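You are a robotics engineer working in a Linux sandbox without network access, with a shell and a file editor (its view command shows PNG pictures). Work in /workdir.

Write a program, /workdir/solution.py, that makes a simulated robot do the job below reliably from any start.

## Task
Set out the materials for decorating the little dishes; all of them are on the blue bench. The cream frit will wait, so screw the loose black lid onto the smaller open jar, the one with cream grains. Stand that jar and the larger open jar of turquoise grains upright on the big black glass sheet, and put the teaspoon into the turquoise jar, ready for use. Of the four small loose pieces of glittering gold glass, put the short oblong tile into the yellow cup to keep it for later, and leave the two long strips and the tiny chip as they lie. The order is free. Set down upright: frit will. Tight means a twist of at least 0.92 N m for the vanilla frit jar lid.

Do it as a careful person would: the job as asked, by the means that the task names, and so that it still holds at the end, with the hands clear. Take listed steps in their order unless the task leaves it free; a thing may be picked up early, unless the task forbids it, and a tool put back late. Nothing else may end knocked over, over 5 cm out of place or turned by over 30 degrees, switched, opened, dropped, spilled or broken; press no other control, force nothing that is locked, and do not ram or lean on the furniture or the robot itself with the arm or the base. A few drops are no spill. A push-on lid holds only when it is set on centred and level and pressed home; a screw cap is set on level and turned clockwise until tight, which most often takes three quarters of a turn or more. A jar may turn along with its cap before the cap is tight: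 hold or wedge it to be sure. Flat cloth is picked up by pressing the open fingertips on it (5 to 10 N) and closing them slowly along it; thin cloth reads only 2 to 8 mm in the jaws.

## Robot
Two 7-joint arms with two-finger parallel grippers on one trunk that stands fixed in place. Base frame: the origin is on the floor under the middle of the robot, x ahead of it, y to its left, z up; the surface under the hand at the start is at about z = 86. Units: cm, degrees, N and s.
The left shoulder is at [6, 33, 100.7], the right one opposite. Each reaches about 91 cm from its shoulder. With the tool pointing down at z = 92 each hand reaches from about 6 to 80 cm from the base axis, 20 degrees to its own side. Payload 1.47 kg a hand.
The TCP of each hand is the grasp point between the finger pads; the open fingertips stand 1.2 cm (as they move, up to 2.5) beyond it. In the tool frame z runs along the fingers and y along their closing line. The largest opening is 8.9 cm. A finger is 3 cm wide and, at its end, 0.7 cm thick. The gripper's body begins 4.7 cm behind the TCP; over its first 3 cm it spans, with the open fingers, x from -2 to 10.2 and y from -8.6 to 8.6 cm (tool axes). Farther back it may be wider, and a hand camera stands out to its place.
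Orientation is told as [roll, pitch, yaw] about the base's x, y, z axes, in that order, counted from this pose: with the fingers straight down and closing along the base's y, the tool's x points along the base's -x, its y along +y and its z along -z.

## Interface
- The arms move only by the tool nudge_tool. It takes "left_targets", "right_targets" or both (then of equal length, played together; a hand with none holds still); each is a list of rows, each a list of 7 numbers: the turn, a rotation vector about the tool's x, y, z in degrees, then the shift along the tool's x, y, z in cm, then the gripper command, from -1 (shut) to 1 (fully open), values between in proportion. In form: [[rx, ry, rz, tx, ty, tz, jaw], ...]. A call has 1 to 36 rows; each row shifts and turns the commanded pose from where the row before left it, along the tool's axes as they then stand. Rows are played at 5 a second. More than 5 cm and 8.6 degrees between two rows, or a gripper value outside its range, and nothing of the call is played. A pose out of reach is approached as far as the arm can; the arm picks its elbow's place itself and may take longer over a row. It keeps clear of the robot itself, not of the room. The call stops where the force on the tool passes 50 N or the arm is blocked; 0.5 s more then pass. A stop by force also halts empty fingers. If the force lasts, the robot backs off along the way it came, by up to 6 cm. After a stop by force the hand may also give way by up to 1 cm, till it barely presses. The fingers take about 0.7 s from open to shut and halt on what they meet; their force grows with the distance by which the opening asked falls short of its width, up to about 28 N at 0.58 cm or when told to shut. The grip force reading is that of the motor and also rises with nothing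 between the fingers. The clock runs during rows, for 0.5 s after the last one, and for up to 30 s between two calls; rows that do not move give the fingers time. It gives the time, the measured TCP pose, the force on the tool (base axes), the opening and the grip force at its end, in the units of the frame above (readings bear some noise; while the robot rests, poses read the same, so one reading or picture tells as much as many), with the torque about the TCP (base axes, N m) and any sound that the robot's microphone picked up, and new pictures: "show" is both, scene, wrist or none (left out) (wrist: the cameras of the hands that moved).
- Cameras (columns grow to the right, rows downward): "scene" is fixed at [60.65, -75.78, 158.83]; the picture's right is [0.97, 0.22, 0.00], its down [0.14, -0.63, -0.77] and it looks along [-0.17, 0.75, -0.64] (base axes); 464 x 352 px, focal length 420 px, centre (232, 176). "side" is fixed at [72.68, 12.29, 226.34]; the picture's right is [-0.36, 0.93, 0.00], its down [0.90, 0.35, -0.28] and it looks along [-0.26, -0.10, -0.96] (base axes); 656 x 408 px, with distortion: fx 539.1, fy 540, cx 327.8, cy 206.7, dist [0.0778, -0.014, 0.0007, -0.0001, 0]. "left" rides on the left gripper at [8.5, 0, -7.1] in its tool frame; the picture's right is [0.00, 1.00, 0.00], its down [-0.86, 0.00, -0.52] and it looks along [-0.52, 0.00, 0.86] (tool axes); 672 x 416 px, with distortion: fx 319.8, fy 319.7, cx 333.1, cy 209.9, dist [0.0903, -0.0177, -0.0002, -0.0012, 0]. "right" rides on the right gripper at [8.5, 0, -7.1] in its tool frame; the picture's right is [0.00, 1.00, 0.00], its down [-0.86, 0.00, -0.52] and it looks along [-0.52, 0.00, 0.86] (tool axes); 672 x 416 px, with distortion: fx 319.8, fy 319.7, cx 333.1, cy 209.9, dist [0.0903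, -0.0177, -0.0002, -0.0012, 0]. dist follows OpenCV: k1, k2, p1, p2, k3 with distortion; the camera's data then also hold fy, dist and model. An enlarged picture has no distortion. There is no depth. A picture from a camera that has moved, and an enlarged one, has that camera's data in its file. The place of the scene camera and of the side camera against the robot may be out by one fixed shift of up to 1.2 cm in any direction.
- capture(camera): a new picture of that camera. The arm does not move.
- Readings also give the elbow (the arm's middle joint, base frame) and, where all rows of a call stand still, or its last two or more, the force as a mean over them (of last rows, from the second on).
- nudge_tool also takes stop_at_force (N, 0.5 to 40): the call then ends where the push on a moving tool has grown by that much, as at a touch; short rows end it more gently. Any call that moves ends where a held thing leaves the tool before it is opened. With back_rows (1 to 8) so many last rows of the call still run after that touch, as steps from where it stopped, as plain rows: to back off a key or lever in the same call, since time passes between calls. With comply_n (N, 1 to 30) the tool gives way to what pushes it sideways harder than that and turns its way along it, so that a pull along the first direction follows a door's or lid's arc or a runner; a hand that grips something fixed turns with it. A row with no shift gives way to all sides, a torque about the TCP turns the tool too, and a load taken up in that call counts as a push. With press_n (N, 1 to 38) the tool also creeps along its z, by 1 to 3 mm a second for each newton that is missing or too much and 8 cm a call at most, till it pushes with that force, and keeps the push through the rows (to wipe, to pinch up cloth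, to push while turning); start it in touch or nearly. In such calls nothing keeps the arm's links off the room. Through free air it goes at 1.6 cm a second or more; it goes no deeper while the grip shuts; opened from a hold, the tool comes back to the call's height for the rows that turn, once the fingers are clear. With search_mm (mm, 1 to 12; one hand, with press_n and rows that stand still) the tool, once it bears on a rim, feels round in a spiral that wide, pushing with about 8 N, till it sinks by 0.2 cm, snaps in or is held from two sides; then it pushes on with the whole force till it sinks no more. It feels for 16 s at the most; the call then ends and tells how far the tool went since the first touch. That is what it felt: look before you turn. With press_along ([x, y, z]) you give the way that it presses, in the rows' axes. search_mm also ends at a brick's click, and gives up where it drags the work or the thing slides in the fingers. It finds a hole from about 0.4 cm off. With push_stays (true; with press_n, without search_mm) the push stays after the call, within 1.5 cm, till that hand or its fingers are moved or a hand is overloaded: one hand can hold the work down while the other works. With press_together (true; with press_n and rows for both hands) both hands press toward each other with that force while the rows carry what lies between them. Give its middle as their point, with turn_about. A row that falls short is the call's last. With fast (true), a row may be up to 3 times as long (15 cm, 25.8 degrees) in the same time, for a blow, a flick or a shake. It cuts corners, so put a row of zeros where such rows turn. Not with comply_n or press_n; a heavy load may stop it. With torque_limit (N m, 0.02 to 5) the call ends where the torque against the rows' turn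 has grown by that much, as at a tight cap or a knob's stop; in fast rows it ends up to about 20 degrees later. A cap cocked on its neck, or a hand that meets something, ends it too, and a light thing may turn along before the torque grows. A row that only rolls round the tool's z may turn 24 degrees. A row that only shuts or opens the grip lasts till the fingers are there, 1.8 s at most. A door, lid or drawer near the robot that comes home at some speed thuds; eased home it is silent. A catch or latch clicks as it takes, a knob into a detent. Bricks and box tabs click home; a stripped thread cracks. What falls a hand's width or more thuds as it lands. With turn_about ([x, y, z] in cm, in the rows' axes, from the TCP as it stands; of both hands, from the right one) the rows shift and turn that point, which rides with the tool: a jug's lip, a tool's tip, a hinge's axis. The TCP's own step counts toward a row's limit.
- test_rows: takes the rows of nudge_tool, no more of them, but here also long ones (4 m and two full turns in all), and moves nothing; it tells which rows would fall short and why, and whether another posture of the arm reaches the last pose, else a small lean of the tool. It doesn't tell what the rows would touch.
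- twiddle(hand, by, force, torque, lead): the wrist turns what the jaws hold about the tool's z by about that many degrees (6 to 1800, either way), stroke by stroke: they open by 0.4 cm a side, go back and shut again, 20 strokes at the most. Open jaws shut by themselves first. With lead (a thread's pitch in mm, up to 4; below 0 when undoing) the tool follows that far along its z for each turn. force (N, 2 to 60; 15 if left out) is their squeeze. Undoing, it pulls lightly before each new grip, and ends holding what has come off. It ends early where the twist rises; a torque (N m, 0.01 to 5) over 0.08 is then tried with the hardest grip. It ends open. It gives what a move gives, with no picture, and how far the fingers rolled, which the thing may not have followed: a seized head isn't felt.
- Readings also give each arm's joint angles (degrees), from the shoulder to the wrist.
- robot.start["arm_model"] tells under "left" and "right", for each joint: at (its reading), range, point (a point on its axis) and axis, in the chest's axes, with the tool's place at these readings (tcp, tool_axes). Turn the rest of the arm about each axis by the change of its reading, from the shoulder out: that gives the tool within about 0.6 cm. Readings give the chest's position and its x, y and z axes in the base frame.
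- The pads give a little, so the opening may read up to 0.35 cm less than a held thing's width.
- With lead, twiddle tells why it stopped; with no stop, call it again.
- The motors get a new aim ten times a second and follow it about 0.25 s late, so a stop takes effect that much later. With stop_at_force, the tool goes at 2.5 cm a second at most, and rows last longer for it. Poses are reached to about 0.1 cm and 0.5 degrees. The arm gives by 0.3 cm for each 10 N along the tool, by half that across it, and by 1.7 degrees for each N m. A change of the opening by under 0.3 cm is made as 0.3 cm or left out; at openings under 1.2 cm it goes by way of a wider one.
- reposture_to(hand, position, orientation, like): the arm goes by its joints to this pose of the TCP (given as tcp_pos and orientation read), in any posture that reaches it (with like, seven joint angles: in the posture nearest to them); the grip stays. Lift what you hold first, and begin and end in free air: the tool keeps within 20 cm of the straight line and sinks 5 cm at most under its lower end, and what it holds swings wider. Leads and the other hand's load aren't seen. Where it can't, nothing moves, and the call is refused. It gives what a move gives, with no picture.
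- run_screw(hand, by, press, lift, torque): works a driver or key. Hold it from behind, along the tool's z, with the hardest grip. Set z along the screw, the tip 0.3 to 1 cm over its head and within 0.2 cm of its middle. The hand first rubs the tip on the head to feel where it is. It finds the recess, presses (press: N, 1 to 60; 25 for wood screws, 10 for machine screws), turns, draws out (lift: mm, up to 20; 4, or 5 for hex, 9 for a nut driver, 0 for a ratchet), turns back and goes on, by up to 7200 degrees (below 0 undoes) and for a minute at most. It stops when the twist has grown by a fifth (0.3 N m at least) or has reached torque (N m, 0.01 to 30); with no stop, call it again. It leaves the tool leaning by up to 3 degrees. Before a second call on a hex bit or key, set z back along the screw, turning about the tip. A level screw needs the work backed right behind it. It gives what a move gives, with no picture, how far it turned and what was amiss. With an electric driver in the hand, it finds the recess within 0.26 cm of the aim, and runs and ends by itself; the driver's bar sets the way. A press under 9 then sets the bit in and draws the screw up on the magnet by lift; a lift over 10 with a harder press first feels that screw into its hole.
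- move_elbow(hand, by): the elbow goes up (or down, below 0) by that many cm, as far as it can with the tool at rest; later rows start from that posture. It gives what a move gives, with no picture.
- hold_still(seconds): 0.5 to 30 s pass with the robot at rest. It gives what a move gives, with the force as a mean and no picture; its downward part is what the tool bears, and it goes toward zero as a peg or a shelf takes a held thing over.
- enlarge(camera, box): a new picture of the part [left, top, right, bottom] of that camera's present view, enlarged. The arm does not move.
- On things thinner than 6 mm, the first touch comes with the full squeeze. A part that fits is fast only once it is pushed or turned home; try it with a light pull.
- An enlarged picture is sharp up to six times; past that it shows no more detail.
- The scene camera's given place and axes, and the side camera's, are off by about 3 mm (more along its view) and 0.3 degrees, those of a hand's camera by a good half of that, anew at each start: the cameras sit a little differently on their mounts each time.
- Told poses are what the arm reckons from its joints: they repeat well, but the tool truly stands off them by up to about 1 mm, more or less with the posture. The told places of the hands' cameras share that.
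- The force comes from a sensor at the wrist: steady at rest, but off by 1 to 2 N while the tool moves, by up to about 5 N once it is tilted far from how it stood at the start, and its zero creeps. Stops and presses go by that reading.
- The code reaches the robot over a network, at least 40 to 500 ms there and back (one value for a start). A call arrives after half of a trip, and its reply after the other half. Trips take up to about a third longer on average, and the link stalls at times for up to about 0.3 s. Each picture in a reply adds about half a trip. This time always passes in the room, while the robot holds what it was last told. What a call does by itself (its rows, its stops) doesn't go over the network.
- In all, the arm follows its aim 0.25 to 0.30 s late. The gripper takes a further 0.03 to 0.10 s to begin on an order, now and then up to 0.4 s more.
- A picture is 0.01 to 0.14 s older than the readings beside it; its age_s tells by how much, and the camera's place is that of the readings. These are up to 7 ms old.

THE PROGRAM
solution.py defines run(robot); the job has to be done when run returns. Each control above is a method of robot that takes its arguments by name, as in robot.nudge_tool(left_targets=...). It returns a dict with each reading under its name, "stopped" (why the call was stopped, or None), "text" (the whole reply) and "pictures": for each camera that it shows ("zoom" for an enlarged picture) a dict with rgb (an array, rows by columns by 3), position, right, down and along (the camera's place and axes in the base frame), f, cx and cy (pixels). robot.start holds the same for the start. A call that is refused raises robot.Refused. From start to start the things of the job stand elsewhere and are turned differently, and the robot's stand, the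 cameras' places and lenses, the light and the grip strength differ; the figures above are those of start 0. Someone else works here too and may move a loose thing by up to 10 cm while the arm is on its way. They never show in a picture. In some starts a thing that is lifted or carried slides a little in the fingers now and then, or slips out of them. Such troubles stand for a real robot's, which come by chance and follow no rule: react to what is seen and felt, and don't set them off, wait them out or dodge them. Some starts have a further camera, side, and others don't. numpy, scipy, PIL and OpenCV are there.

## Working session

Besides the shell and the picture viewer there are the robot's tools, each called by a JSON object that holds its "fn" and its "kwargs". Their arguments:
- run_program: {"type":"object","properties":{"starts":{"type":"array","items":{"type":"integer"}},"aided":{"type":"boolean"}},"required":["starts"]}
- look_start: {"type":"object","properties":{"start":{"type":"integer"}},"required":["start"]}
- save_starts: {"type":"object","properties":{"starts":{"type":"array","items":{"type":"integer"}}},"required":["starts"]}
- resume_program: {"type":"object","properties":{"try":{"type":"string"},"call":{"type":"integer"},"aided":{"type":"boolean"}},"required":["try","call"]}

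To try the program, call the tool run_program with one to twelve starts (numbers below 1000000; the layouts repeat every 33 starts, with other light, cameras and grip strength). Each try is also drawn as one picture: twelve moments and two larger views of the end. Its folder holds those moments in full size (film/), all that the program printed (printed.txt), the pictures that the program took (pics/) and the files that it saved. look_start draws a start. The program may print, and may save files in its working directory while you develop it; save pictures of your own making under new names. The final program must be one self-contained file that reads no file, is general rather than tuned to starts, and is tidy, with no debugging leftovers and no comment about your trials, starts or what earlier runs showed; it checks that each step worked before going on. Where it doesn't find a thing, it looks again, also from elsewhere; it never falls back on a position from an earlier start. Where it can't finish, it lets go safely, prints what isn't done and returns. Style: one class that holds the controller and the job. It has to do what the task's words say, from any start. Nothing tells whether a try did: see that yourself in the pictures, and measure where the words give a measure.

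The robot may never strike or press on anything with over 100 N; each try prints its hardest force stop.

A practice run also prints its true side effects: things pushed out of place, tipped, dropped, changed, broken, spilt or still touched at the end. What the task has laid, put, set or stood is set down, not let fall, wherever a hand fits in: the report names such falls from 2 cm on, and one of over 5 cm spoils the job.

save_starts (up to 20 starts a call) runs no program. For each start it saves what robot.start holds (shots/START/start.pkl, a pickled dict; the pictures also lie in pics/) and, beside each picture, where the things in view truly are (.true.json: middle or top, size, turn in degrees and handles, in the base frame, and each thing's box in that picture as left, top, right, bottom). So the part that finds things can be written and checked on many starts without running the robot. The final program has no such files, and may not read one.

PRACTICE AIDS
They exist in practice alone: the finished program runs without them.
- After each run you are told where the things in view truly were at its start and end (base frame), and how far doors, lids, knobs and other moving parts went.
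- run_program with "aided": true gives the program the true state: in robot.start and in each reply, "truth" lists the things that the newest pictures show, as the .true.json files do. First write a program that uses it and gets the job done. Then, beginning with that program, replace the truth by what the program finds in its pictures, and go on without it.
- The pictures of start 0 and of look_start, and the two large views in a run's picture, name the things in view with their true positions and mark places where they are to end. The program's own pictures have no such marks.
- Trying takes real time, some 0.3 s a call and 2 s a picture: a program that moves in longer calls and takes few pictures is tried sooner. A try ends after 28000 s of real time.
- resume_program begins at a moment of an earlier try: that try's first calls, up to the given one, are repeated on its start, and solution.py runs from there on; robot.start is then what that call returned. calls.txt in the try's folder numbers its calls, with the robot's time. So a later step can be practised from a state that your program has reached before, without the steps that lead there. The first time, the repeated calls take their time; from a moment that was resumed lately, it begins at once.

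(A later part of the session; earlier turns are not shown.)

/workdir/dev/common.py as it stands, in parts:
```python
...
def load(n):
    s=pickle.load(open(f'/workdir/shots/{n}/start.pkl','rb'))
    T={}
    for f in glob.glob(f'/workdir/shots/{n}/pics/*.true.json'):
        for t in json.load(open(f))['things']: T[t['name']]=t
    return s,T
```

```bash
cd /workdir; ls; ls dev src runs; cat src/a_head.py; cat src/c_vision.py
```

```text
dev
pics
runs
shots
solution.py
src
start0
dev:
all.txt
base.py
common.py
e1.py
e2.py
e3.py
e4.py
e5.py
e6.py
e7.py
kin.py
m.py
mont.py
vis.py
vt.py

runs:
003_start2
004_start1
005_start1
006_start1
007_start1
008_start1
009_start1

src:
a_head.py
c_vision.py
"""Set out the frit jars, the teaspoon and the gold tile for decorating the dishes."""
import itertools

import cv2
import numpy as np
from scipy.ndimage import gaussian_filter1d
from scipy.optimize import minimize
from scipy.spatial.transform import Rotation

UP = np.array([0.0, 0.0, 1.0])
FINGERS_DOWN = np.diag([-1.0, 1.0, -1.0])
BENCH = 86.0
GLASS = 0.3
OPEN = 8.87
WORK_AREA = (21.0, 88.0, -72.0, 76.0)

# Sizes in cm. "circle" is the radius and height of the edge or collar ring that marks the thing.
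ROUND = {
    "cup": dict(radius=3.4, height=5.5, circle=(3.33, 5.5)),
    "lid": dict(radius=3.35, height=1.6, circle=(3.28, 1.6)),
    "turquoise": dict(radius=4.0, height=11.0, circle=(3.41, 9.25), ring=1),
    "vanilla": dict(radius=3.7, height=9.0, circle=(3.12, 7.2), ring=-1),
    "closed": dict(radius=3.7, height=9.4, circle=(3.28, 9.4)),
}
TILE_LENGTH, TILE_WIDTH = 2.8, 1.8
SPOON_LENGTH = 14.0
SPOON_OUTLINE = ([-7.0, -6.7, -5.5, -3.0, 0.0, 2.0, 2.5, 3.3, 4.5, 5.8, 6.6, 7.0],
                 [0.1, 0.42, 0.46, 0.36, 0.22, 0.22, 0.7, 1.25, 1.45, 1.2, 0.7, 0.2])


def unit(heading):
    """Level unit vector toward a heading in degrees."""
    return np.array([np.cos(np.radians(heading)), np.sin(np.radians(heading)), 0.0])


def at(place, z):
    return np.array([place[0], place[1], z], float)


def apart(a, b):
    """Level distance between two places."""
    return float(np.hypot(a[0] - b[0], a[1] - b[1]))


def wrap(angle):
    return (angle + 180.0) % 360.0 - 180.0


def aim(heading, lean=0.0):
    """Tool axes with the camera toward heading and the fingers leaning to the camera's side."""
    return Rotation.from_euler("yz", [lean, heading + 180.0], degrees=True).as_matrix() @ FINGERS_DOWN


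def tip_reach(width):
    """How far the fingertips stand beyond the TCP at an opening."""
    return float(np.interp(width, [0, 2.5, 3.5, 5, 6.7, 7.4, OPEN], [2.45, 2.47, 2.42, 2.27, 1.91, 1.7, 1.18]))


def hand_boxes(width):
    """The hand as boxes (x0, x1, y0, y1, z0, z1) in the tool frame: the fingers first, then the rest."""
    half, tip = width / 2, tip_reach(width)
    finger = [(-1.5, 1.5, half, half + 0.75, tip - 2.0, tip),
              (-1.5, 1.5, half, half + 1.5, tip - 5.0, tip - 2.0),
              (-1.0, 1.0, half, half / 2 + 6.4, -7.7, tip - 5.0)]
    mirrored = [(a, b, -d, -c, e, f) for a, b, c, d, e, f in finger]
    return finger + mirrored + [(-2.2, 2.2, -5.2, 5.2, -8.0, -4.7), (-3.8, 3.8, -5.2, 5.2, -15.0, -8.0),
                                (7.0, 10.7, -1.4, 1.4, -9.3, -5.6), (3.8, 7.0, -0.6, 0.6, -12.0, -8.0),
                                (-5.5, -3.8, -2.0, 2.0, -12.0, -8.0), (-4.3, 4.3, -4.3, 4.3, -29.0, -15.0)]


def box_points(box, spacing=1.6):
    axes = [np.linspace(lo, hi, int(np.ceil((hi - lo) / spacing)) + 1) for lo, hi in zip(box[::2], box[1::2])]
    return np.array(list(itertools.product(*axes)))


def project(view, points):
    """Pixel columns and rows of points in the base frame; far outside the picture where there are none."""
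    rel = np.asarray(points, np.float32) - np.float32(view["position"])
    depth = rel @ np.float32(view["along"])
    scale = 1 / np.maximum(depth, 0.5)
    x, y = rel @ np.float32(view["right"]) * scale, rel @ np.float32(view["down"]) * scale
    unseen = (depth < 0.5) | (x * x + y * y > 3.0)
    k1, k2, p1, p2, k3 = (float(k) for k in view.get("dist", np.zeros(5)))
    r2 = np.minimum(x * x + y * y, 3.0)
    gain = 1 + r2 * (k1 + r2 * (k2 + r2 * k3))
    u = view["cx"] + view["f"] * (x * gain + 2 * p1 * x * y + p2 * (r2 + 2 * x * x))
    v = view["cy"] + view.get("fy", view["f"]) * (y * gain + 2 * p2 * x * y + p1 * (r2 + 2 * y * y))
    return np.where(unseen, -99, u).astype(np.float32), np.where(unseen, -99, v).astype(np.float32)


def sample(view, image, points):
    """Values of an image of this view at a two-dimensional array of points; zero outside it."""
    return cv2.remap(np.asarray(image, np.float32), *project(view, points), cv2.INTER_LINEAR)


def level_grid(area, step, z):
    """Points of a level plane, rows along x and columns along y."""
    xs, ys = np.meshgrid(np.arange(area[0], area[1], step), np.arange(area[2], area[3], step), indexing="ij")
    return np.dstack([xs, ys, np.full_like(xs, z)]).astype(np.float32)


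def around(place, reach):
    return (place[0] - reach, place[0] + reach, place[1] - reach, place[1] + reach)


def offsets(reach, step):
    """The x and y of a square kernel's cells."""
    line = np.arange(-round(reach / step), round(reach / step) + 1) * step
    return np.meshgrid(line, line, indexing="ij")


def mean_under(image, kernel):
    kernel = np.asarray(kernel, np.float32)
    return cv2.filter2D(image, -1, kernel / kernel.sum(), borderType=cv2.BORDER_CONSTANT)


def ramp(value, low, high):
    return np.clip((value - low) / (high - low), 0.0, 1.0)


    # ---------------------------------------------------------------- seeing

    def develop(self, hand, picture):
        """Add to a hand camera's picture its colours, taken against the blue of the bench, and where the fingers are."""
        view = dict(picture)
        rgb = cv2.GaussianBlur(np.float32(picture["rgb"]), (0, 0), 0.7) + 8
        blue = (rgb[..., 2] > 1.15 * rgb[..., :2].max(axis=2)) & (rgb[..., 2] > 60)
        if hand not in self.bench_colour or blue.mean() > 0.3:
            self.bench_colour[hand] = np.median(rgb[blue] if blue.any() else rgb.reshape(-1, 3), axis=0)
        view["colour"] = rgb / self.bench_colour[hand]
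        red, green, light = np.moveaxis(np.log(view["colour"]), 2, 0)
        red, green = red - light, green - light
        grain = np.sqrt(cv2.blur((light - cv2.blur(light, (7, 7))) ** 2, (5, 5)))
        view["warmth"] = red
        view["not bench"] = ramp(np.maximum(red, green), 0.12, 0.38)
        view["gold"] = ramp(red, 1.05, 1.5)
        view["turquoise"] = ramp(green - red, 0.1, 0.25) * ramp(green, 0.25, 0.4)
        view["cream"] = ramp(red, 0.55, 0.7) * ramp(red, 1.4, 1.1) * ramp(light, -1.6, -1.3) * ramp(grain, 0.04, 0.09)
        view["plain dark"] = (ramp(abs(red - 0.5), 0.3, 0.2) * ramp(light, -0.2, -0.4) * ramp(grain, 0.12, 0.06))
        view["black"] = ramp(light, -1.0, -1.3) * ramp(red, 1.3, 1.0)
        view["free"] = np.ones(red.shape, np.float32)
        position, axes = self.pose(hand)
        for box in hand_boxes(self.width(hand))[:6]:
            grown = np.array(box) + np.tile([-0.25, 0.25], 3)
            pixels = np.column_stack(project(view, position + box_points(grown, 0.8) @ axes.T))
            pixels = pixels[pixels[:, 1] > 0]
            if len(pixels) > 2:
                cv2.fillConvexPoly(view["free"], cv2.convexHull(np.int32(pixels)), 0.0)
        return view

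    def find(self, view, name, area=WORK_AREA):
        """Where this view shows the named thing, as a dict with its "place" and the "score" of the match; else None."""
        if name == "tile":
            return self.find_tile(view, area)
        if name == "spoon":
            return self.find_spoon(view, area)
        return self.find_round(view, name, area)

    def find_round(self, view, name, area):
        """Search for the thing's circle where the colours suit it, then fit the circle."""
        step = 0.15
        radius, height = ROUND[name]["circle"]
        area = np.array(area) + [-7, 7, -7, 7]
        grid = level_grid(area, step, self.foot_height(name) + height)
        x, y = offsets(6.0, step)
        distance = np.hypot(x, y) + 1e-6

        def share(colour, z, inner, outer):
            plane = level_grid(area, step, self.foot_height(name) + z)
            part = (distance > inner) & (distance < outer)
            seen = mean_under(sample(view, view["free"], plane), part)
            return mean_under(sample(view, view[colour] * view["free"], plane), part) / np.maximum(seen, 0.5)

        if name == "cup":
            suits = ramp(share("gold", height, 0, 3.0), 0.55, 0.85)
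        elif name == "turquoise":
            suits = ramp(share("turquoise", 4.0, 0, 3.5), 0.04, 0.2)
        elif name == "vanilla":
            suits = ramp(share("cream", 3.0, 0, 3.2), 0.12, 0.4) * ramp(share("plain dark", 9.4, 0, 3.0), 0.7, 0.5)
        elif name == "closed":
            suits = ramp(share("plain dark", height, 0, 2.8), 0.55, 0.8) * ramp(share("cream", 2.5, 0, 3.6), 0.01, 0.05)
        else:
            suits = ramp(share("plain dark", height, 0, 2.8), 0.55, 0.8) * ramp(share("plain dark", height, 4.3, 5.5), 0.6, 0.35)
        flat = cv2.GaussianBlur(sample(view, np.log(view["colour"] + 0.2), grid), (0, 0), 0.7)
        free = cv2.erode(sample(view, view["free"], grid), np.ones((5, 5))) > 0.99
        along_x, along_y = np.gradient(flat, axis=(0, 1))
        tensor = [(along_x * along_x).sum(2), (along_x * along_y).sum(2), (along_y * along_y).sum(2)]
        weight = free / (tensor[0] + tensor[2] + 0.004)
        band = abs(distance - radius) < (0.25 if "ring" in ROUND[name] else 0.15)
        roundness = sum(cv2.filter2D(np.float32(part * weight), -1, np.float32(band * turn / distance ** 2 / band.sum()))
                        for part, turn in zip(tensor, (x * x - y * y, 4 * x * y, y * y - x * x)))
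        score = (roundness * suits)[40:-40, 40:-40].copy()
        for _ in range(3):
            row, column = np.unravel_index(score.argmax(), score.shape)
            if score[row, column] < 0.12:
                break
            found = self.fit_circle(view, name, grid[row + 40, column + 40])
            if found:
                return dict(found, score=found["score"] * float(suits[row + 40, column + 40]))
            score[max(row - 5, 0):row + 6, max(column - 5, 0):column + 6] = 0
        return None

    @staticmethod
    def fit_circle(view, name, centre, least=0.5):
        """Fit the thing's circle near a centre, ray by ray; None unless that share of it is seen."""
        radius, ring = ROUND[name]["circle"][0], ROUND[name].get("ring")
        rays = np.array([unit(angle) for angle in range(0, 360, 4)])
        step = 0.02
        steps = np.arange(-45, 46) * step
        centre, design = np.array(centre, float), np.column_stack([rays[:, :2], np.ones(len(rays))])
        for window in (0.45, 0.3, 0.2):
            points = centre + rays[:, None] * (radius + steps)[None, :, None]
            lines = gaussian_filter1d(sample(view, view["colour"], points), 2.0, axis=1)
            lines = gaussian_filter1d(lines, 0.7, axis=0, mode="wrap")
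            if ring:
                line = ring * (lines[..., 0] - 0.35 * lines[..., 2])
                response = line - (np.roll(line, 16, axis=1) + np.roll(line, -16, axis=1)) / 2
                response = gaussian_filter1d(response, 3.0, axis=1)
            else:
                response = np.linalg.norm(np.roll(lines, 5, axis=1) - np.roll(lines, -5, axis=1), axis=2) / 2
            inside = abs(steps) <= window
            peak = response[:, inside].argmax(axis=1)
            miss = steps[inside][peak]
            usable = ((response[:, inside].max(axis=1) > 0.035) & (abs(miss) < window - step)
                      & (sample(view, view["free"], points[:, 30:61]).min(axis=1) > 0.99))
            fit = np.zeros(3)
            for scale in (0.4, 0.25, 0.15, 0.12, 0.12):
                weight = usable * np.maximum(1 - ((miss - design @ fit) / scale) ** 2, 0) ** 2
                fit = np.linalg.solve(design.T * weight @ design + np.diag([0.1, 0.1, 6.0]), design.T * weight @ miss)
            centre[:2] += fit[:2]
        share = float(np.mean(usable & (abs(miss - design @ fit) < 0.12)))
        if share < least or abs(fit[2]) > 0.13:
            return None
        return dict(place=centre[:2], score=share, grown=fit[2])

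    def find_spoon(self, view, area):
        """Match the spoon's outline against whatever is not bench; "heading" points from the handle to the bowl."""
        def outline(along, across):
            half = np.interp(along, *SPOON_OUTLINE, left=-9, right=-9)
            beyond = np.maximum(abs(across) - np.maximum(half, 0), abs(along) - SPOON_LENGTH / 2)
            inner = abs(across) < np.maximum(half - 0.1, 0.15 * (half > 0))
            return inner & (along < 2.2), inner & (along >= 2.2), (beyond > 0.5) & (beyond < 1.3)

        step = 0.25
        grid = level_grid(np.array(area) + [-9, 9, -9, 9], step, BENCH + 0.7)
        steel = view["not bench"] * (1 - view["gold"]) * view["free"]
        flat, beside = sample(view, steel, grid), sample(view, view["not bench"] * view["free"], grid)
        x, y = offsets(8.5, step)
        best = (0.0, None, None)
        for heading in range(0, 360, 6):
            c, s, _ = unit(heading)
            handle, bowl, margin = outline(x * c + y * s, y * c - x * s)
            score = np.minimum(mean_under(flat, handle) + 0.15, mean_under(flat, bowl)) - 1.5 * mean_under(beside, margin)
            cell = np.unravel_index(score.argmax(), score.shape)
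            if score[cell] > best[0]:
                best = (score[cell], grid[cell], heading)
        if best[0] < 0.3:
            return None
        along, across = np.meshgrid(np.arange(-8.4, 8.5, 0.1), np.arange(-2.8, 2.85, 0.1), indexing="ij")
        handle, bowl, margin = outline(along, across)
        beyond = ~(handle | bowl) & (abs(across) < np.interp(along, *SPOON_OUTLINE) + 0.6) & (abs(along) < 7.7)
        height = np.interp(along, [-7, -5, 2, 7], [0.2, 0.3, 1.1, 1.1])

        def cover(pose):
            points = (at(pose, BENCH) + along[..., None] * unit(pose[2]) + across[..., None] * unit(pose[2] + 90)
                      + height[..., None] * UP)
            return sample(view, steel, points)

        start = np.array([*best[1][:2], best[2]], float)
        weights = 2.0 * handle + bowl - beyond
        pose = minimize(lambda p: -(cover(p) * weights).sum(), start, method="Nelder-Mead",
                        options=dict(initial_simplex=start + np.vstack([np.zeros(3), np.diag([0.3, 0.3, 3])]),
                                     xatol=0.02, fatol=0.5)).x
        seen = cover(pose)
        score = min(seen[handle].mean() + 0.15, seen[bowl].mean()) - 1.5 * seen[margin].mean()
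        return dict(place=pose[:2], heading=wrap(pose[2]), score=float(score)) if score > 0.45 else None

    def find_tile(self, view, area):
        """Match a gold oblong of the tile's size that has little gold about it; "heading" is along its length."""
        def beyond(along, across):
            return np.maximum(abs(along) - TILE_LENGTH / 2, abs(across) - TILE_WIDTH / 2)

        step, top = 0.1, BENCH + 2 * GLASS
        gold = view["gold"] * view["free"]
        coarse = level_grid(area, 0.4, top)
        x, y = offsets(3.2, 0.4)
        flat = sample(view, gold, coarse)
        likely = mean_under(flat, np.hypot(x, y) < 1.0) - mean_under(flat, abs(np.hypot(x, y) - 2.6) < 0.6)
        x, y = offsets(2.5, step)
        best = (0.0, None, None)
        for _ in range(4):
            row, column = np.unravel_index(likely.argmax(), likely.shape)
            if likely[row, column] < 0.25:
                break
            likely[max(row - 4, 0):row + 5, max(column - 4, 0):column + 5] = 0
            grid = level_grid(around(coarse[row, column], 5.0), step, top)
            flat = sample(view, gold, grid)
            for heading in range(0, 180, 6):
                c, s, _ = unit(heading)
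                out = beyond(x * c + y * s, y * c - x * s)
                score = (mean_under(flat, out < -0.1) - mean_under(flat, (out > 0.2) & (out < 0.7)))[25:-25, 25:-25]
                cell = np.unravel_index(score.argmax(), score.shape)
                if score[cell] > best[0]:
                    best = (score[cell], grid[25:-25, 25:-25][cell], heading)
        if best[0] < 0.62:
            return None
        along, across = offsets(2.0, 0.04)
        weights = -np.tanh(beyond(along, across) / 0.06) * (abs(beyond(along, across)) < 0.3)
        shine = np.clip(view["colour"][..., 0] - view["colour"][..., 2], 0, None) * view["free"]

        def cover(pose):
            return sample(view, shine, at(pose, top) + along[..., None] * unit(pose[2]) + across[..., None] * unit(pose[2] + 90))

        start = np.array([*best[1][:2], best[2]], float)
        full = 0.85 * np.median(cover(start)[beyond(along, across) < -0.2])
        pose = minimize(lambda p: -(np.minimum(cover(p) / full, 1) * weights).sum(), start, method="Nelder-Mead",
                        options=dict(initial_simplex=start + np.vstack([np.zeros(3), np.diag([0.1, 0.1, 3])]),
                                     xatol=0.005, fatol=0.1)).x
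        return dict(place=pose[:2], heading=wrap(pose[2]), score=float(best[0]))
```

```bash
cd /workdir; cat dev/base.py dev/kin.py dev/common.py dev/vt.py dev/vis.py dev/m.py
```

```text
import numpy as np, cv2, pickle, json
from scipy.spatial.transform import Rotation as Rot, Slerp
R0=np.diag([-1.,1,-1])
def rpy2R(r): return Rot.from_euler('xyz',r,degrees=True).as_matrix()@R0
def R2rpy(R): return Rot.from_matrix(R@R0).as_euler('xyz',degrees=True)
def tool(yaw,tilt=0):
    "tilt>0: fingers lean toward the heading (camera on top)"
    return Rot.from_euler('z',yaw,degrees=True).as_matrix()@Rot.from_euler('y',-tilt,degrees=True).as_matrix()@R0
class X:
    def __init__(s,robot):
        s.r=robot; s.last=robot.start; s.jaw={h:s.last[h+'_gripper_width']/8.87*2-1 for h in('left','right')}; s.n=0
        s.jaw={h:float(np.clip(v,-1,1)) for h,v in s.jaw.items()}
        s.cmd={h:s.pose(h) for h in('left','right')}
    def pose(s,h): return np.array(s.last[h+'_tcp_pos'],float),rpy2R(s.last[h+'_orientation'])
    def rows(s,h,p,R,step=4,ang=8,jaw=None,frm=None):
        p0,Ra=frm or s.cmd[h]; p=np.array(p,float)
        rv=Rot.from_matrix(Ra.T@R).as_rotvec()
        n=int(max(1,np.ceil(np.linalg.norm(p-p0)/step),np.ceil(np.degrees(np.linalg.norm(rv))/ang)))
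        out=[];Rc=Ra
        for i in range(n):
            out.append([*np.degrees(rv/n),*(Rc.T@(p-p0)/n),s.jaw[h] if jaw is None else jaw]); Rc=Rc@Rot.from_rotvec(rv/n).as_matrix()
        return [[float(v) for v in r] for r in out]
    def say(s,tag,h):
        l=s.last
        print(f"{tag} t={l['clock']} {h} p={l[h+'_tcp_pos']} o={l[h+'_orientation']} F={l[h+'_wrist_force']} M={l[h+'_moment']} w={l[h+'_gripper_width']} g={l[h+'_grasp_force']} q={np.round(l[h+'_joint angles']).astype(int).tolist()} stop={str(l['stopped'])[:110]}".replace(', ',','))
    def go(s,h,p,R=None,step=4,ang=8,jaw=None,tag='go',still=0,**kw):
        if R is None: R=s.cmd[h][1]
        if jaw is not None: s.jaw[h]=jaw
        rows=s.rows(h,p,R,step,ang)+[[0,0,0,0,0,0,s.jaw[h]]]*still
        for i in range(0,len(rows),36):
            s.last=s.r.nudge_tool(**{h+'_targets':rows[i:i+36]},**kw)
            if s.last['stopped']: break
        s.cmd[h]=(np.array(p,float),R) if not s.last['stopped'] else s.pose(h)
        s.say(tag+' '+str(np.round(p,2)),h); s.extra()
        return s.last
    def extra(s):
        for ln in s.last['text'].split('\n'):
            if not ln.startswith(('left_','right_','chest','clock','left joints','right joints','stopped in')): print('     |',ln)
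    def grip(s,h,w,n=1,**kw):
        s.jaw[h]=float(np.clip(w/8.87*2-1,-1,1))
        s.last=s.r.nudge_tool(**{h+'_targets':[[0,0,0,0,0,0,s.jaw[h]]]*n},**kw); s.say(f'grip {w}',h); s.extra()
    def keep(s,rep,name):
        for c,p in rep['pictures'].items():
            pickle.dump({'pic':p,'rep':{k:v for k,v in rep.items() if k!='pictures'}},open(f'{name}_{c}.pkl','wb'))
    def cap(s,cam,name):
        rep=s.r.capture(camera=cam); s.keep(rep,name); return rep
    def zoom(s,cam,box,name):
        rep=s.r.enlarge(camera=cam,box=[int(b) for b in box]); s.keep(rep,name); return rep
    def truth(s,rep=None):
        return {t['name']:t for t in (rep or s.r.start)['truth']}
def proj(pic,P):
    d=np.atleast_2d(P)-pic['position']; z=d@pic['along']; x=d@pic['right']/z; y=d@pic['down']/z
    if 'dist' in pic:
        k1,k2,p1,p2,k3=pic['dist']; r2=x*x+y*y; k=1+r2*(k1+r2*(k2+r2*k3))
        x,y=x*k+2*p1*x*y+p2*(r2+2*x*x),y*k+p1*(r2+2*y*y)+2*p2*x*y
    return np.c_[pic['cx']+pic['f']*x,pic['cy']+pic.get('fy',pic['f'])*y]
class Kin:
    def __init__(s,start,h):
        m=start['arm_model'][h]; C=np.array(start['chest axes']).T; c=np.array(start['chest position'])
        s.at=np.array(m['at']); s.lo,s.hi=np.array(m['range']).T
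        s.P=np.array(m['point'])@C.T+c; s.A=np.array(m['axis'])@C.T; s.A/=np.linalg.norm(s.A,axis=1)[:,None]
        s.tcp=C@np.array(m['tcp'])+c; s.R=Rot.from_matrix(C@np.array(m['tool_axes']).T).as_matrix()
    def fk(s,q):
        R=np.eye(3);t=np.zeros(3);P=[];A=[]
        Rs=Rot.from_rotvec(s.A*np.radians(np.array(q)-s.at)[:,None]).as_matrix()
        for i in range(7):
            P.append(R@s.P[i]+t);A.append(R@s.A[i])
            t=t+R@(s.P[i]-Rs[i]@s.P[i]); R=R@Rs[i]
        return R@s.tcp+t,R@s.R,np.array(P),np.array(A)
    def ik(s,p,R,q,n=60):
        q=np.array(q,float)
        for _ in range(n):
            t,Q,P,A=s.fk(q)
            e=np.r_[(p-t)/25,Rot.from_matrix(R@Q.T).as_rotvec()]
            if np.abs(e).max()<1e-3: return q
            J=np.r_[np.cross(A,t-P).T/25,A.T]
            dq=np.degrees(J.T@np.linalg.solve(J@J.T+1e-3*np.eye(6),e)); dq*=min(1,25/np.abs(dq).max())
            q=np.clip(q+dq,s.lo,s.hi)
        return None
def hold_R(head,tilt):
    "camera up, fingers toward head, dipping by tilt"
    return tool(head+180,-(90-tilt))
import pickle, json, glob, numpy as np
def load(n):
    s=pickle.load(open(f'/workdir/shots/{n}/start.pkl','rb'))
    T={}
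    for f in glob.glob(f'/workdir/shots/{n}/pics/*.true.json'):
        for t in json.load(open(f))['things']: T[t['name']]=t
    return s,T
import sys,time; sys.path.insert(0,'/workdir/dev')
from common import load
from base import rpy2R
from m import m
src=open('/workdir/src/a_head.py').read()+'''
class V:
    def __init__(s,rep): s.rep=rep; s.bench_colour={}
    def pose(s,h): return np.array(s.rep[h+'_tcp_pos']),rpy2R(s.rep[h+'_orientation'])
    def width(s,h): return s.rep[h+'_gripper_width']
    def foot_height(s,n): return BENCH
'''+open('/workdir/src/c_vision.py').read()
exec(src)
N={'cup':'frit cup','lid':'vanilla frit jar lid','turquoise':'turquoise frit jar','vanilla':'vanilla frit jar','spoon':'teaspoon','tile':'dichroic glass tile','closed':None}
if __name__=='__main__':
    names=sys.argv[1].split(','); st={k:[] for k in names}; tm={k:0 for k in names}
    for n in range(int(sys.argv[2]) if len(sys.argv)>2 else 40):
        s,T=load(n); v=V(s)
        for cam in('left','right'):
            view=v.develop(cam,s['pictures'][cam])
            for k in names:
                t0=time.time(); f=v.find(view,k); tm[k]+=time.time()-t0
                t=T.get(N[k]); vis=False
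                if t:
                    c=np.array(t['centre']); r=7 if k=='spoon' else 1.5 if k=='tile' else 3.4
                    P=np.array([[c+unit(a)*r+UP*(ROUND[k]['circle'][1]+86-c[2] if k in ROUND else 0) for a in ([t['yaw'],t['yaw']+180] if k=='spoon' else range(0,360,30))]])
                    vis=sample(view,view['free'],P).mean()
                if f is None:
                    if vis>0.8: print(n,cam,k,'MISS vis',round(float(vis),2),t['centre'])
                    continue
                e=f['place']-t['centre'][:2] if t else np.array([99,99])
                de=wrap(f['heading']-t['yaw']) if 'heading' in f else 0
                if k=='tile': de=wrap(2*de)/2
                if np.hypot(*e)>0.8 or abs(de)>10: print(n,cam,k,'FALSE',f,t and t['centre'],'vis',vis)
                else: st[k].append([*e,de,f['score'],f.get('grown',0)])
    np.set_printoptions(precision=2,suppress=True)
    for k,a in st.items():
        a=np.array(a)
        if len(a): print(k,len(a),'mean',a.mean(0),'sd',a.std(0),'minscore',np.percentile(a[:,3],[0,10]),'time',round(tm[k]/80,2))
import sys; sys.path.insert(0,'/workdir/dev')
from base import *
from m import m
def lp(f): return pickle.load(open(f,'rb'))['pic']
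def lj(f):
    j=json.load(open(f.replace('.png','.json'))); j={k:(np.array(v) if isinstance(v,list) else v) for k,v in j.items()}
    j['rgb']=cv2.imread(f)[:,:,::-1].copy(); return j
def rect(pic,c,z,half,res):
    n=int(2*half/res); g=(np.arange(n)-(n-1)/2)*res
    Xs,Ys=np.meshgrid(c[0]+g,c[1]+g,indexing='ij')
    uv=proj(pic,np.c_[Xs.ravel(),Ys.ravel(),np.full(n*n,z)]).astype(np.float32).reshape(n,n,2)
    return cv2.remap(pic['rgb'],uv[...,0],uv[...,1],cv2.INTER_CUBIC)
def circ(c,z,r,n=90):
    a=np.linspace(0,2*np.pi,n); return np.c_[c[0]+r*np.cos(a),c[1]+r*np.sin(a),np.full(n,z)]
def draw(pic,curves,k=1,box=None):
    im=cv2.resize(pic['rgb'][:,:,::-1],None,fx=k,fy=k,interpolation=cv2.INTER_CUBIC)
    for P in curves:
        for u in (proj(pic,P)+.5)*k-.5: cv2.circle(im,(int(round(u[0])),int(round(u[1]))),1,(0,0,255),-1)
    if box: im=im[box[1]*k:box[3]*k,box[0]*k:box[2]*k]
    return im
import cv2,sys,numpy as np
def m(files,out='/tmp/v/a.png',cols=2,W=672,H=416):
    ims=[]
    for f in files:
        im=cv2.imread(f) if isinstance(f,str) else f
        k=min(W/im.shape[1],H/im.shape[0]); 
        if abs(k-1)>0.03: im=cv2.resize(im,None,fx=k,fy=k,interpolation=cv2.INTER_AREA if k<1 else cv2.INTER_CUBIC)
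        can=np.zeros((H,W,3),np.uint8); im=im[:H,:W]; can[:im.shape[0],:im.shape[1]]=im
        if isinstance(f,str): cv2.putText(can,f.split('/')[-1],(5,15),0,0.5,(0,255,255),1)
        ims.append(can)
    while len(ims)%cols: ims.append(np.zeros_like(ims[0]))
    cv2.imwrite(out,np.vstack([np.hstack(ims[i:i+cols]) for i in range(0,len(ims),cols)]))
if __name__=='__main__': m(sys.argv[2:],'/tmp/v/'+sys.argv[1]+'.png')
```

```bash
cd /workdir; cat dev/e7.py; cat dev/e6.py; cat dev/e5.py; head -c 2500 runs/009_start1/printed.txt; echo; cat runs/009_start1/calls.txt | head -20; python3 - <<'E'
import sys; sys.path.insert(0,'dev')
from common import load
s,T=load(1)
print(s.keys()); print(s['text']); print(s['arm_model']['left'])
for k,t in T.items(): print(k,{a:b for a,b in t.items() if a not in('name','box')})
E
```

```text
def aim(head,lean=0): return tool(head+180,-lean)
def run(robot):
    x=X(robot); x.jaw['right']=-1
    def st(cam='left',keys=('van',)):
        rep=robot.capture(camera=cam); T=x.truth(rep)
        print('   ',[(k,T[k]['centre'],T[k]['yaw'],T[k]['tilt'],T[k]['foot_top_z']) for k in T if k.startswith(keys)]); return rep
    def zm(c,name,h=32):
        u=proj(sc,np.array(c,float))[0]; x.zoom('scene',[max(0,u[0]-h*1.3),u[1]-h,u[0]+h*1.3,u[1]+h],name)
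    sc=robot.capture(camera='scene')['pictures']['scene']
    x.grip('right',1.6,n=2)
    x.go('right',x.cmd['right'][0]+[0,0,10],step=2)
    x.go('right',[40,-15,110],aim(90,0),jaw=1)
    k=Kin(robot.start if 'arm_model' in robot.start else pickle.load(open('/workdir/shots/1/start.pkl','rb')),'right')
    j=np.array([35.6,3.2,0]); R=aim(90,85)
    p=j+[0,-9,100]
    q=k.ik(p,R,[46,13,-30,141,104,81,-151]); print(q)
    x.last=robot.reposture_to(hand='right',position=p.tolist(),orientation=R2rpy(R).tolist(),like=q.tolist()); x.say('rep','right'); x.extra(); print(x.last['right_elbow'])
    x.cmd['right']=x.pose('right')
    x.go('right',j+[0,-9,91.4],R,step=2,stop_at_force=8)
    x.go('right',j+[0,0,91.4],R,step=1,stop_at_force=5); print(x.last['right_elbow'])
    x.grip('right',0,n=3)
    x.cmd['left']=x.pose('left')
    x.go('left',[40,20,110],tool(190)); x.go('left',[35.6,10,108],tool(290));x.go('left',j+[0,0,106],tool(290))
    x.grip('left',8)
    x.go('left',j+[0,0,95.7],tool(290),step=1,stop_at_force=8)
    zm(j+[0,0,95],'a',60)
    x.grip('left',0,n=3); st()
    for i in range(14):
        x.last=robot.nudge_tool(left_targets=[[0,0,1,0,0,0,-1]]*3+[[0,0,0,0,0,0,-1]]*2); x.say('turn','left'); x.extra()
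        print('      R',x.last['right_moment'],x.last['right_wrist_force'],x.last['right_gripper_width'])
        if i%3==2: st()
        if x.last['stopped']: break
    zm(j+[0,0,95],'b',60)
def aim(head,lean=0): return tool(head+180,-lean)
def run(robot):
    x=X(robot); x.jaw['right']=-1
    def st(cam='right',keys=('turq','teas')):
        rep=robot.capture(camera=cam); T=x.truth(rep)
        print('   ',[(k,T[k]['centre'],T[k]['yaw'],T[k]['tilt'],T[k]['foot_top_z']) for k in T if k.startswith(keys)]); return rep
    def zm(c,name,h=32):
        u=proj(sc,np.array(c,float))[0]; x.zoom('scene',[max(0,u[0]-h*1.3),u[1]-h,u[0]+h*1.3,u[1]+h],name)
    sc=robot.capture(camera='scene')['pictures']['scene']
    R=aim(140,-42); hd=np.array([np.cos(np.radians(140)),np.sin(np.radians(140)),0])
    c=np.array([58.6,-12,0])
    x.go('right',c+hd*0.6+[0,0,101],R,step=1,ang=4)
    x.go('right',c+hd*0.45+[0,0,96],R,step=0.2,stop_at_force=2,tag='touch'); st()
    x.grip('right',1.6,n=2); st()
    x.go('right',x.cmd['right'][0]-R[:,2]*8,R,step=1); st()
    x.go('right',[45,-20,110],aim(90,0),jaw=1); st()
    zm([58.5,-12,95],'e',50)
    for dip in (20,10,5,0):
        x.go('right',[42,-12,99],aim(90,90-dip),step=3)
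        x.go('right',[42,-12,95],step=1,stop_at_force=5)
        x.go('right',[42,-12,88],step=0.3,stop_at_force=4,tag='touch%d'%dip)
        if dip in(20,0): zm([42,-24,92],'h%d'%dip,90)
    x.go('right',[42,-12,99],step=3)
def aim(head,lean=0): return tool(head+180,-lean)
def run(robot):
    x=X(robot)
    def st(cam='right',keys=('turq','teas')):
        rep=robot.capture(camera=cam); T=x.truth(rep)
        print('   ',[(k,T[k]['centre'],T[k]['yaw'],T[k]['tilt'],T[k]['foot_top_z']) for k in T if k.startswith(keys)]); return rep
    def zm(c,name,h=32):
        u=proj(sc,np.array(c,float))[0]; x.zoom('scene',[u[0]-h*1.3,u[1]-h,u[0]+h*1.3,u[1]+h],name)
    sc=robot.capture(camera='scene')['pictures']['scene']
    yaw=136; d=np.array([np.cos(np.radians(yaw)),np.sin(np.radians(yaw)),0]); c=np.array([38.2,-33.1,86])
    nrm=np.array([-d[1],d[0],0])*-1
    x.grip('right',8.87)
    R=aim(46,-25); x.go('right',c+nrm*9+[0,0,18],aim(46)); x.go('right',c+nrm*8+[0,0,5],R); x.cap('right','prof')
    x.go('right',c+[0,0,18],aim(46))
    R=aim(yaw,30)
    x.grip('right',2.5)
    corner=R@np.array([-1.5,0,2.45])
    g=c-d*3.6; p=g-corner
    x.go('right',[p[0],p[1],104],aim(yaw)); x.go('right',p+[0,0,1.2],R,step=3)
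    x.go('right',p-[0,0,1],R,step=0.15,stop_at_force=3,tag='touch')
    st()
    x.grip('right',0,n=3)
    st()
    x.go('right',x.cmd['right'][0]+[0,0,3],R,step=1,still=4); st()
    x.go('right',[42,-25,110],R,step=3)
    R2=aim(140,-55)
    x.go('right',[50,-20,115],R2,step=3); st()
    tipT=R.T@(c+d*7+[0,0,1.0]-p); print('tip in tool',tipT)
    q=np.array([58.5,-12,99])-R2@tipT
    x.go('right',q,R2,step=3,still=3); st(); zm([58.5,-12,100],'d',50)
    x.go('right',q-[0,0,4],R2,step=0.4,stop_at_force=2,tag='touch'); st()
    if not x.last['stopped']:
        x.go('right',q-[0,0,13],R2,step=0.2,stop_at_force=2,tag='touch'); st()
    zm([58.5,-12,95],'e',50)
grip 1.6 t=166.5 right p=[57.7,-11.26,98.82] o=[0.2,-55.0,-40.1] F=[-0.4,0.0,0.2] M=[0.01,-0.03,0.02] w=1.59 g=0.1 q=[66,12,-27,113,-59,60,-67] stop=None
go [ 57.67 -11.16 108.82] t=168.3 right p=[57.59,-11.23,108.81] o=[0.2,-55.0,-40.1] F=[-0.4,0.4,0.1] M=[-0.03,-0.05,0.0] w=1.59 g=0.1 q=[66,6,-26,106,-56,69,-78] stop=None
go [ 40 -15 110] t=171.2 right p=[39.95,-15.1,110.02] o=[-0.1,-0.1,-89.8] F=[0.3,0.0,-0.1] M=[0.0,0.05,0.0] w=8.88 g=0.0 q=[63,-21,-28,113,-10,86,-53] stop=None
[  43.99553721  -17.25486711  -35.10098141  156.15063001   88.89384453
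   72.09894611 -142.14270852]
rep t=174.1 right p=[35.62,-5.82,100.03] o=[0.8,85.1,-89.1] F=[0.1,-0.4,-0.1] M=[0.01,0.01,0.01] w=8.88 g=0.0 q=[44,-17,-35,156,89,72,-142] stop=None
[4.8, -38.31, 130.0]
go [35.6 -5.8 91.4] t=178.3 right p=[35.56,-5.82,91.38] o=[0.6,85.1,-89.7] F=[0.3,-0.1,-0.1] M=[-0.01,-0.01,0.04] w=8.88 g=0.1 q=[44,5,-37,155,96,85,-158] stop=None
go [35.6  3.2 91.4] t=182.8 right p=[35.53,3.24,91.36] o=[0.4,85.0,-89.8] F=[0.2,-0.2,-0.1] M=[-0.01,0.0,0.03] w=8.88 g=0.1 q=[52,8,-27,150,113,79,-158] stop=None
[13.3, -27.62, 129.08]
grip 0 t=184.3 right p=[35.55,3.24,91.36] o=[0.1,85.0,-90.1] F=[0.0,-0.3,-0.2] M=[0.01,0.0,0.01] w=7.33 g=28.2 q=[52,8,-27,150,113,79,-158] stop=None
go [ 40  20 110] t=187.5 left p=[40.01,20.0,109.95] o=[-0.1,-0.2,-169.7] F=[0.4,-0.1,0.5] M=[0.02,0.07,0.0] w=8.88 g=0.0 q=[38,-22,-13,116,-5,86,36] stop=None
go [ 35.6  10.  108. ] t=190.9 left p=[35.57,9.91,108.02] o=[-0.1,0.2,-69.7] F=[0.1,-0.2,0.6] M=[0.03,0.04,-0.01] w=8.88 g=0.0 q=[26,-20,10,118,3,82,145] stop=None
go [ 35.6   3.2 106. ] t=192.1 left p=[35.51,3.11,106.03] o=[-0.1,0.2,-69.9] F=[0.4,-0.2,0.4] M=[0.02,0.05,-0.01] w=8.88 g=0.1 q=[28,-12,16,114,3,78,153] stop=None
grip 8 t=193.3 left p=[35.51,3.16,106.01] o=[-0.1,0.1,-69.9] F=[0.3,-0.1,0.3] M=[0.01,0.04,0.0] w=7.99 g=0.0 q=[28,-12,16,114,3,78,152] stop=None
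go [35.6  3.2 95.7] t=198.2 left p=[35.54,3.15,95.67] o=[-0.1,0.2,-69.9] F=[0.2,-0.3,0.3] M=[0.05,0.03,0.0] w=7.99 g=0.1 q=[28,-9,17,128,3,61,153] stop=None
grip 0 t=200.4 left p=[35.59,3.15,95.72] o=[0.1,0.1,-69.9] F=[0.1,-0.2,0.5] M=[0.05,0.0,-0.01] w=6.62 g=28.0 q=[28,-9,17,128,3,61,153] stop=None
    [('vanilla frit jar', [35.6, 3.2, 90.5], 95.0, 0, [86.0, 95.0]), ('vanilla frit jar lid', [35.6, 3.2, 94.6], 153.0, 0, [93.8, 95.4])]
turn t=202.5 left p=[35.61,3.16,95.71] o=[0.1,0.1,-72.2] F=[-0.1,-0.1,0.4] M=[-0.08,-0.01,0.44] w=6.62 g=27.6 q=[28,-9,17,128,3,61,151] stop=None
      R [0.17, 0.07, 
1 3.1 s nudge_tool
2 6.3 s nudge_tool
3 9.4 s nudge_tool
4 10.6 s nudge_tool
5 13.1 s nudge_tool
6 14.1 s nudge_tool
7 14.3 s capture
8 16.0 s nudge_tool
9 16.3 s capture
10 19.2 s nudge_tool
11 21.6 s nudge_tool
12 23.2 s nudge_tool
13 23.4 s capture
14 23.8 s enlarge
15 25.9 s nudge_tool
16 26.1 s enlarge
17 27.7 s nudge_tool
18 29.1 s nudge_tool
19 30.5 s nudge_tool
20 31.9 s nudge_tool
dict_keys(['stopped', 'text', 'clock', 'left_tcp_pos', 'left_orientation', 'left_wrist_force', 'left_moment', 'left_gripper_width', 'left_grasp_force', 'left_joint angles', 'left_elbow', 'right_tcp_pos', 'right_orientation', 'right_wrist_force', 'right_moment', 'right_gripper_width', 'right_grasp_force', 'right_joint angles', 'right_elbow', 'chest position', 'chest axes', 'pictures', 'arm_model'])
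clock: 0.0
left_tcp_pos: [29.31, 12.93, 126.63]
left_orientation: [0.0, 0.0, 0.0]
left_wrist_force: [0.0, 0.0, 0.0]
left_moment: [0.0, 0.0, 0.0]
left_gripper_width: 8.88
left_grasp_force: 0.3
left_joint angles: [51.2, -19.7, -6.8, 85.0, -2.5, 114.5, -136.2]
left_elbow: [3.41, 37.21, 130.0]
right_tcp_pos: [35.66, -16.17, 122.72]
right_orientation: [0.0, -0.1, 0.0]
right_wrist_force: [0.0, 0.0, 0.0]
right_moment: [0.0, 0.0, 0.0]
right_gripper_width: 8.88
right_grasp_force: 0.0
right_joint angles: [64.6, -20.6, -24.2, 91.3, -8.8, 107.4, -140.9]
right_elbow: [5.42, -39.21, 129.78]
chest position: [-0.01, -0.01, 100.71]
chest axes: [[1.0, -0.0002, 0.0], [0.0002, 1.0, 0.0], [0.0, 0.0, 1.0]]
{'at': [51.19, -19.66, -6.84, 84.98, -2.49, 114.52, -136.25], 'range': [[-175.0, 175.0], [-116.0, 118.0], [-175.0, 175.0], [-3.0, 181.0], [-175.0, 175.0], [-95.0, 178.0], [-175.0, 175.0]], 'point': [[6.0, 33.0, 0.0], [6.0, 33.0, 0.0], [-0.18, 40.68, 27.59], [3.38, 37.25, 29.35], [23.82, 18.19, 50.61], [23.82, 18.19, 50.61], [29.32, 12.94, 40.91]], 'axis': [[0.0, 0.0, -1.0], [0.7792, 0.6267, 0.0], [0.2109, -0.2622, -0.9417], [0.7034, 0.7097, -0.0401], [-0.6577, 0.6285, -0.4153], [0.691, 0.7229, -0.0005], [0.0001, 0.0006, 1.0]], 'slides': [False, False, False, False, False, False, False], 'tcp': [29.31, 12.93, 25.93], 'tool_axes': [[-1.0, -0.0008, 0.0001], [-0.0007, 1.0, -0.0006], [-0.0001, -0.0006, -1.0]]}
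dichroic glass tile {'centre': [66.3, 13.7, 86.4], 'size': [2.8, 1.8, 0.3], 'yaw': -123.0, 'tilt': 0, 'foot_top_z': [86.3, 86.6]}
frit cup {'centre': [38.6, 40.0, 88.8], 'size': [6.8, 6.6, 5.5], 'yaw': 88.0, 'tilt': 0, 'foot_top_z': [86.0, 91.5]}
vanilla frit jar {'centre': [35.0, 3.8, 90.5], 'size': [7.4, 7.4, 9.0], 'yaw': -54.0, 'tilt': 0, 'foot_top_z': [86.0, 95.0]}
big black glass sheet {'centre': [66.4, -0.7, 86.1], 'size': [40.1, 27.7, 0.3], 'yaw': -90.0, 'tilt': 0, 'foot_top_z': [86.0, 86.3]}
turquoise frit jar {'centre': [40.7, -19.1, 91.5], 'size': [8.0, 8.0, 11.0], 'yaw': 102.0, 'tilt': 0, 'foot_top_z': [86.0, 97.0]}
teaspoon {'centre': [38.2, -33.1, 86.7], 'size': [14.0, 2.9, 1.4], 'yaw': 136.0, 'tilt': 0, 'foot_top_z': [86.0, 87.4], 'handles': [[39.6, -34.5, 86.7]]}
vanilla frit jar lid {'centre': [41.0, 14.0, 86.8], 'size': [6.7, 6.6, 1.6], 'yaw': -90.0, 'tilt': 0, 'foot_top_z': [86.0, 87.6]}
```

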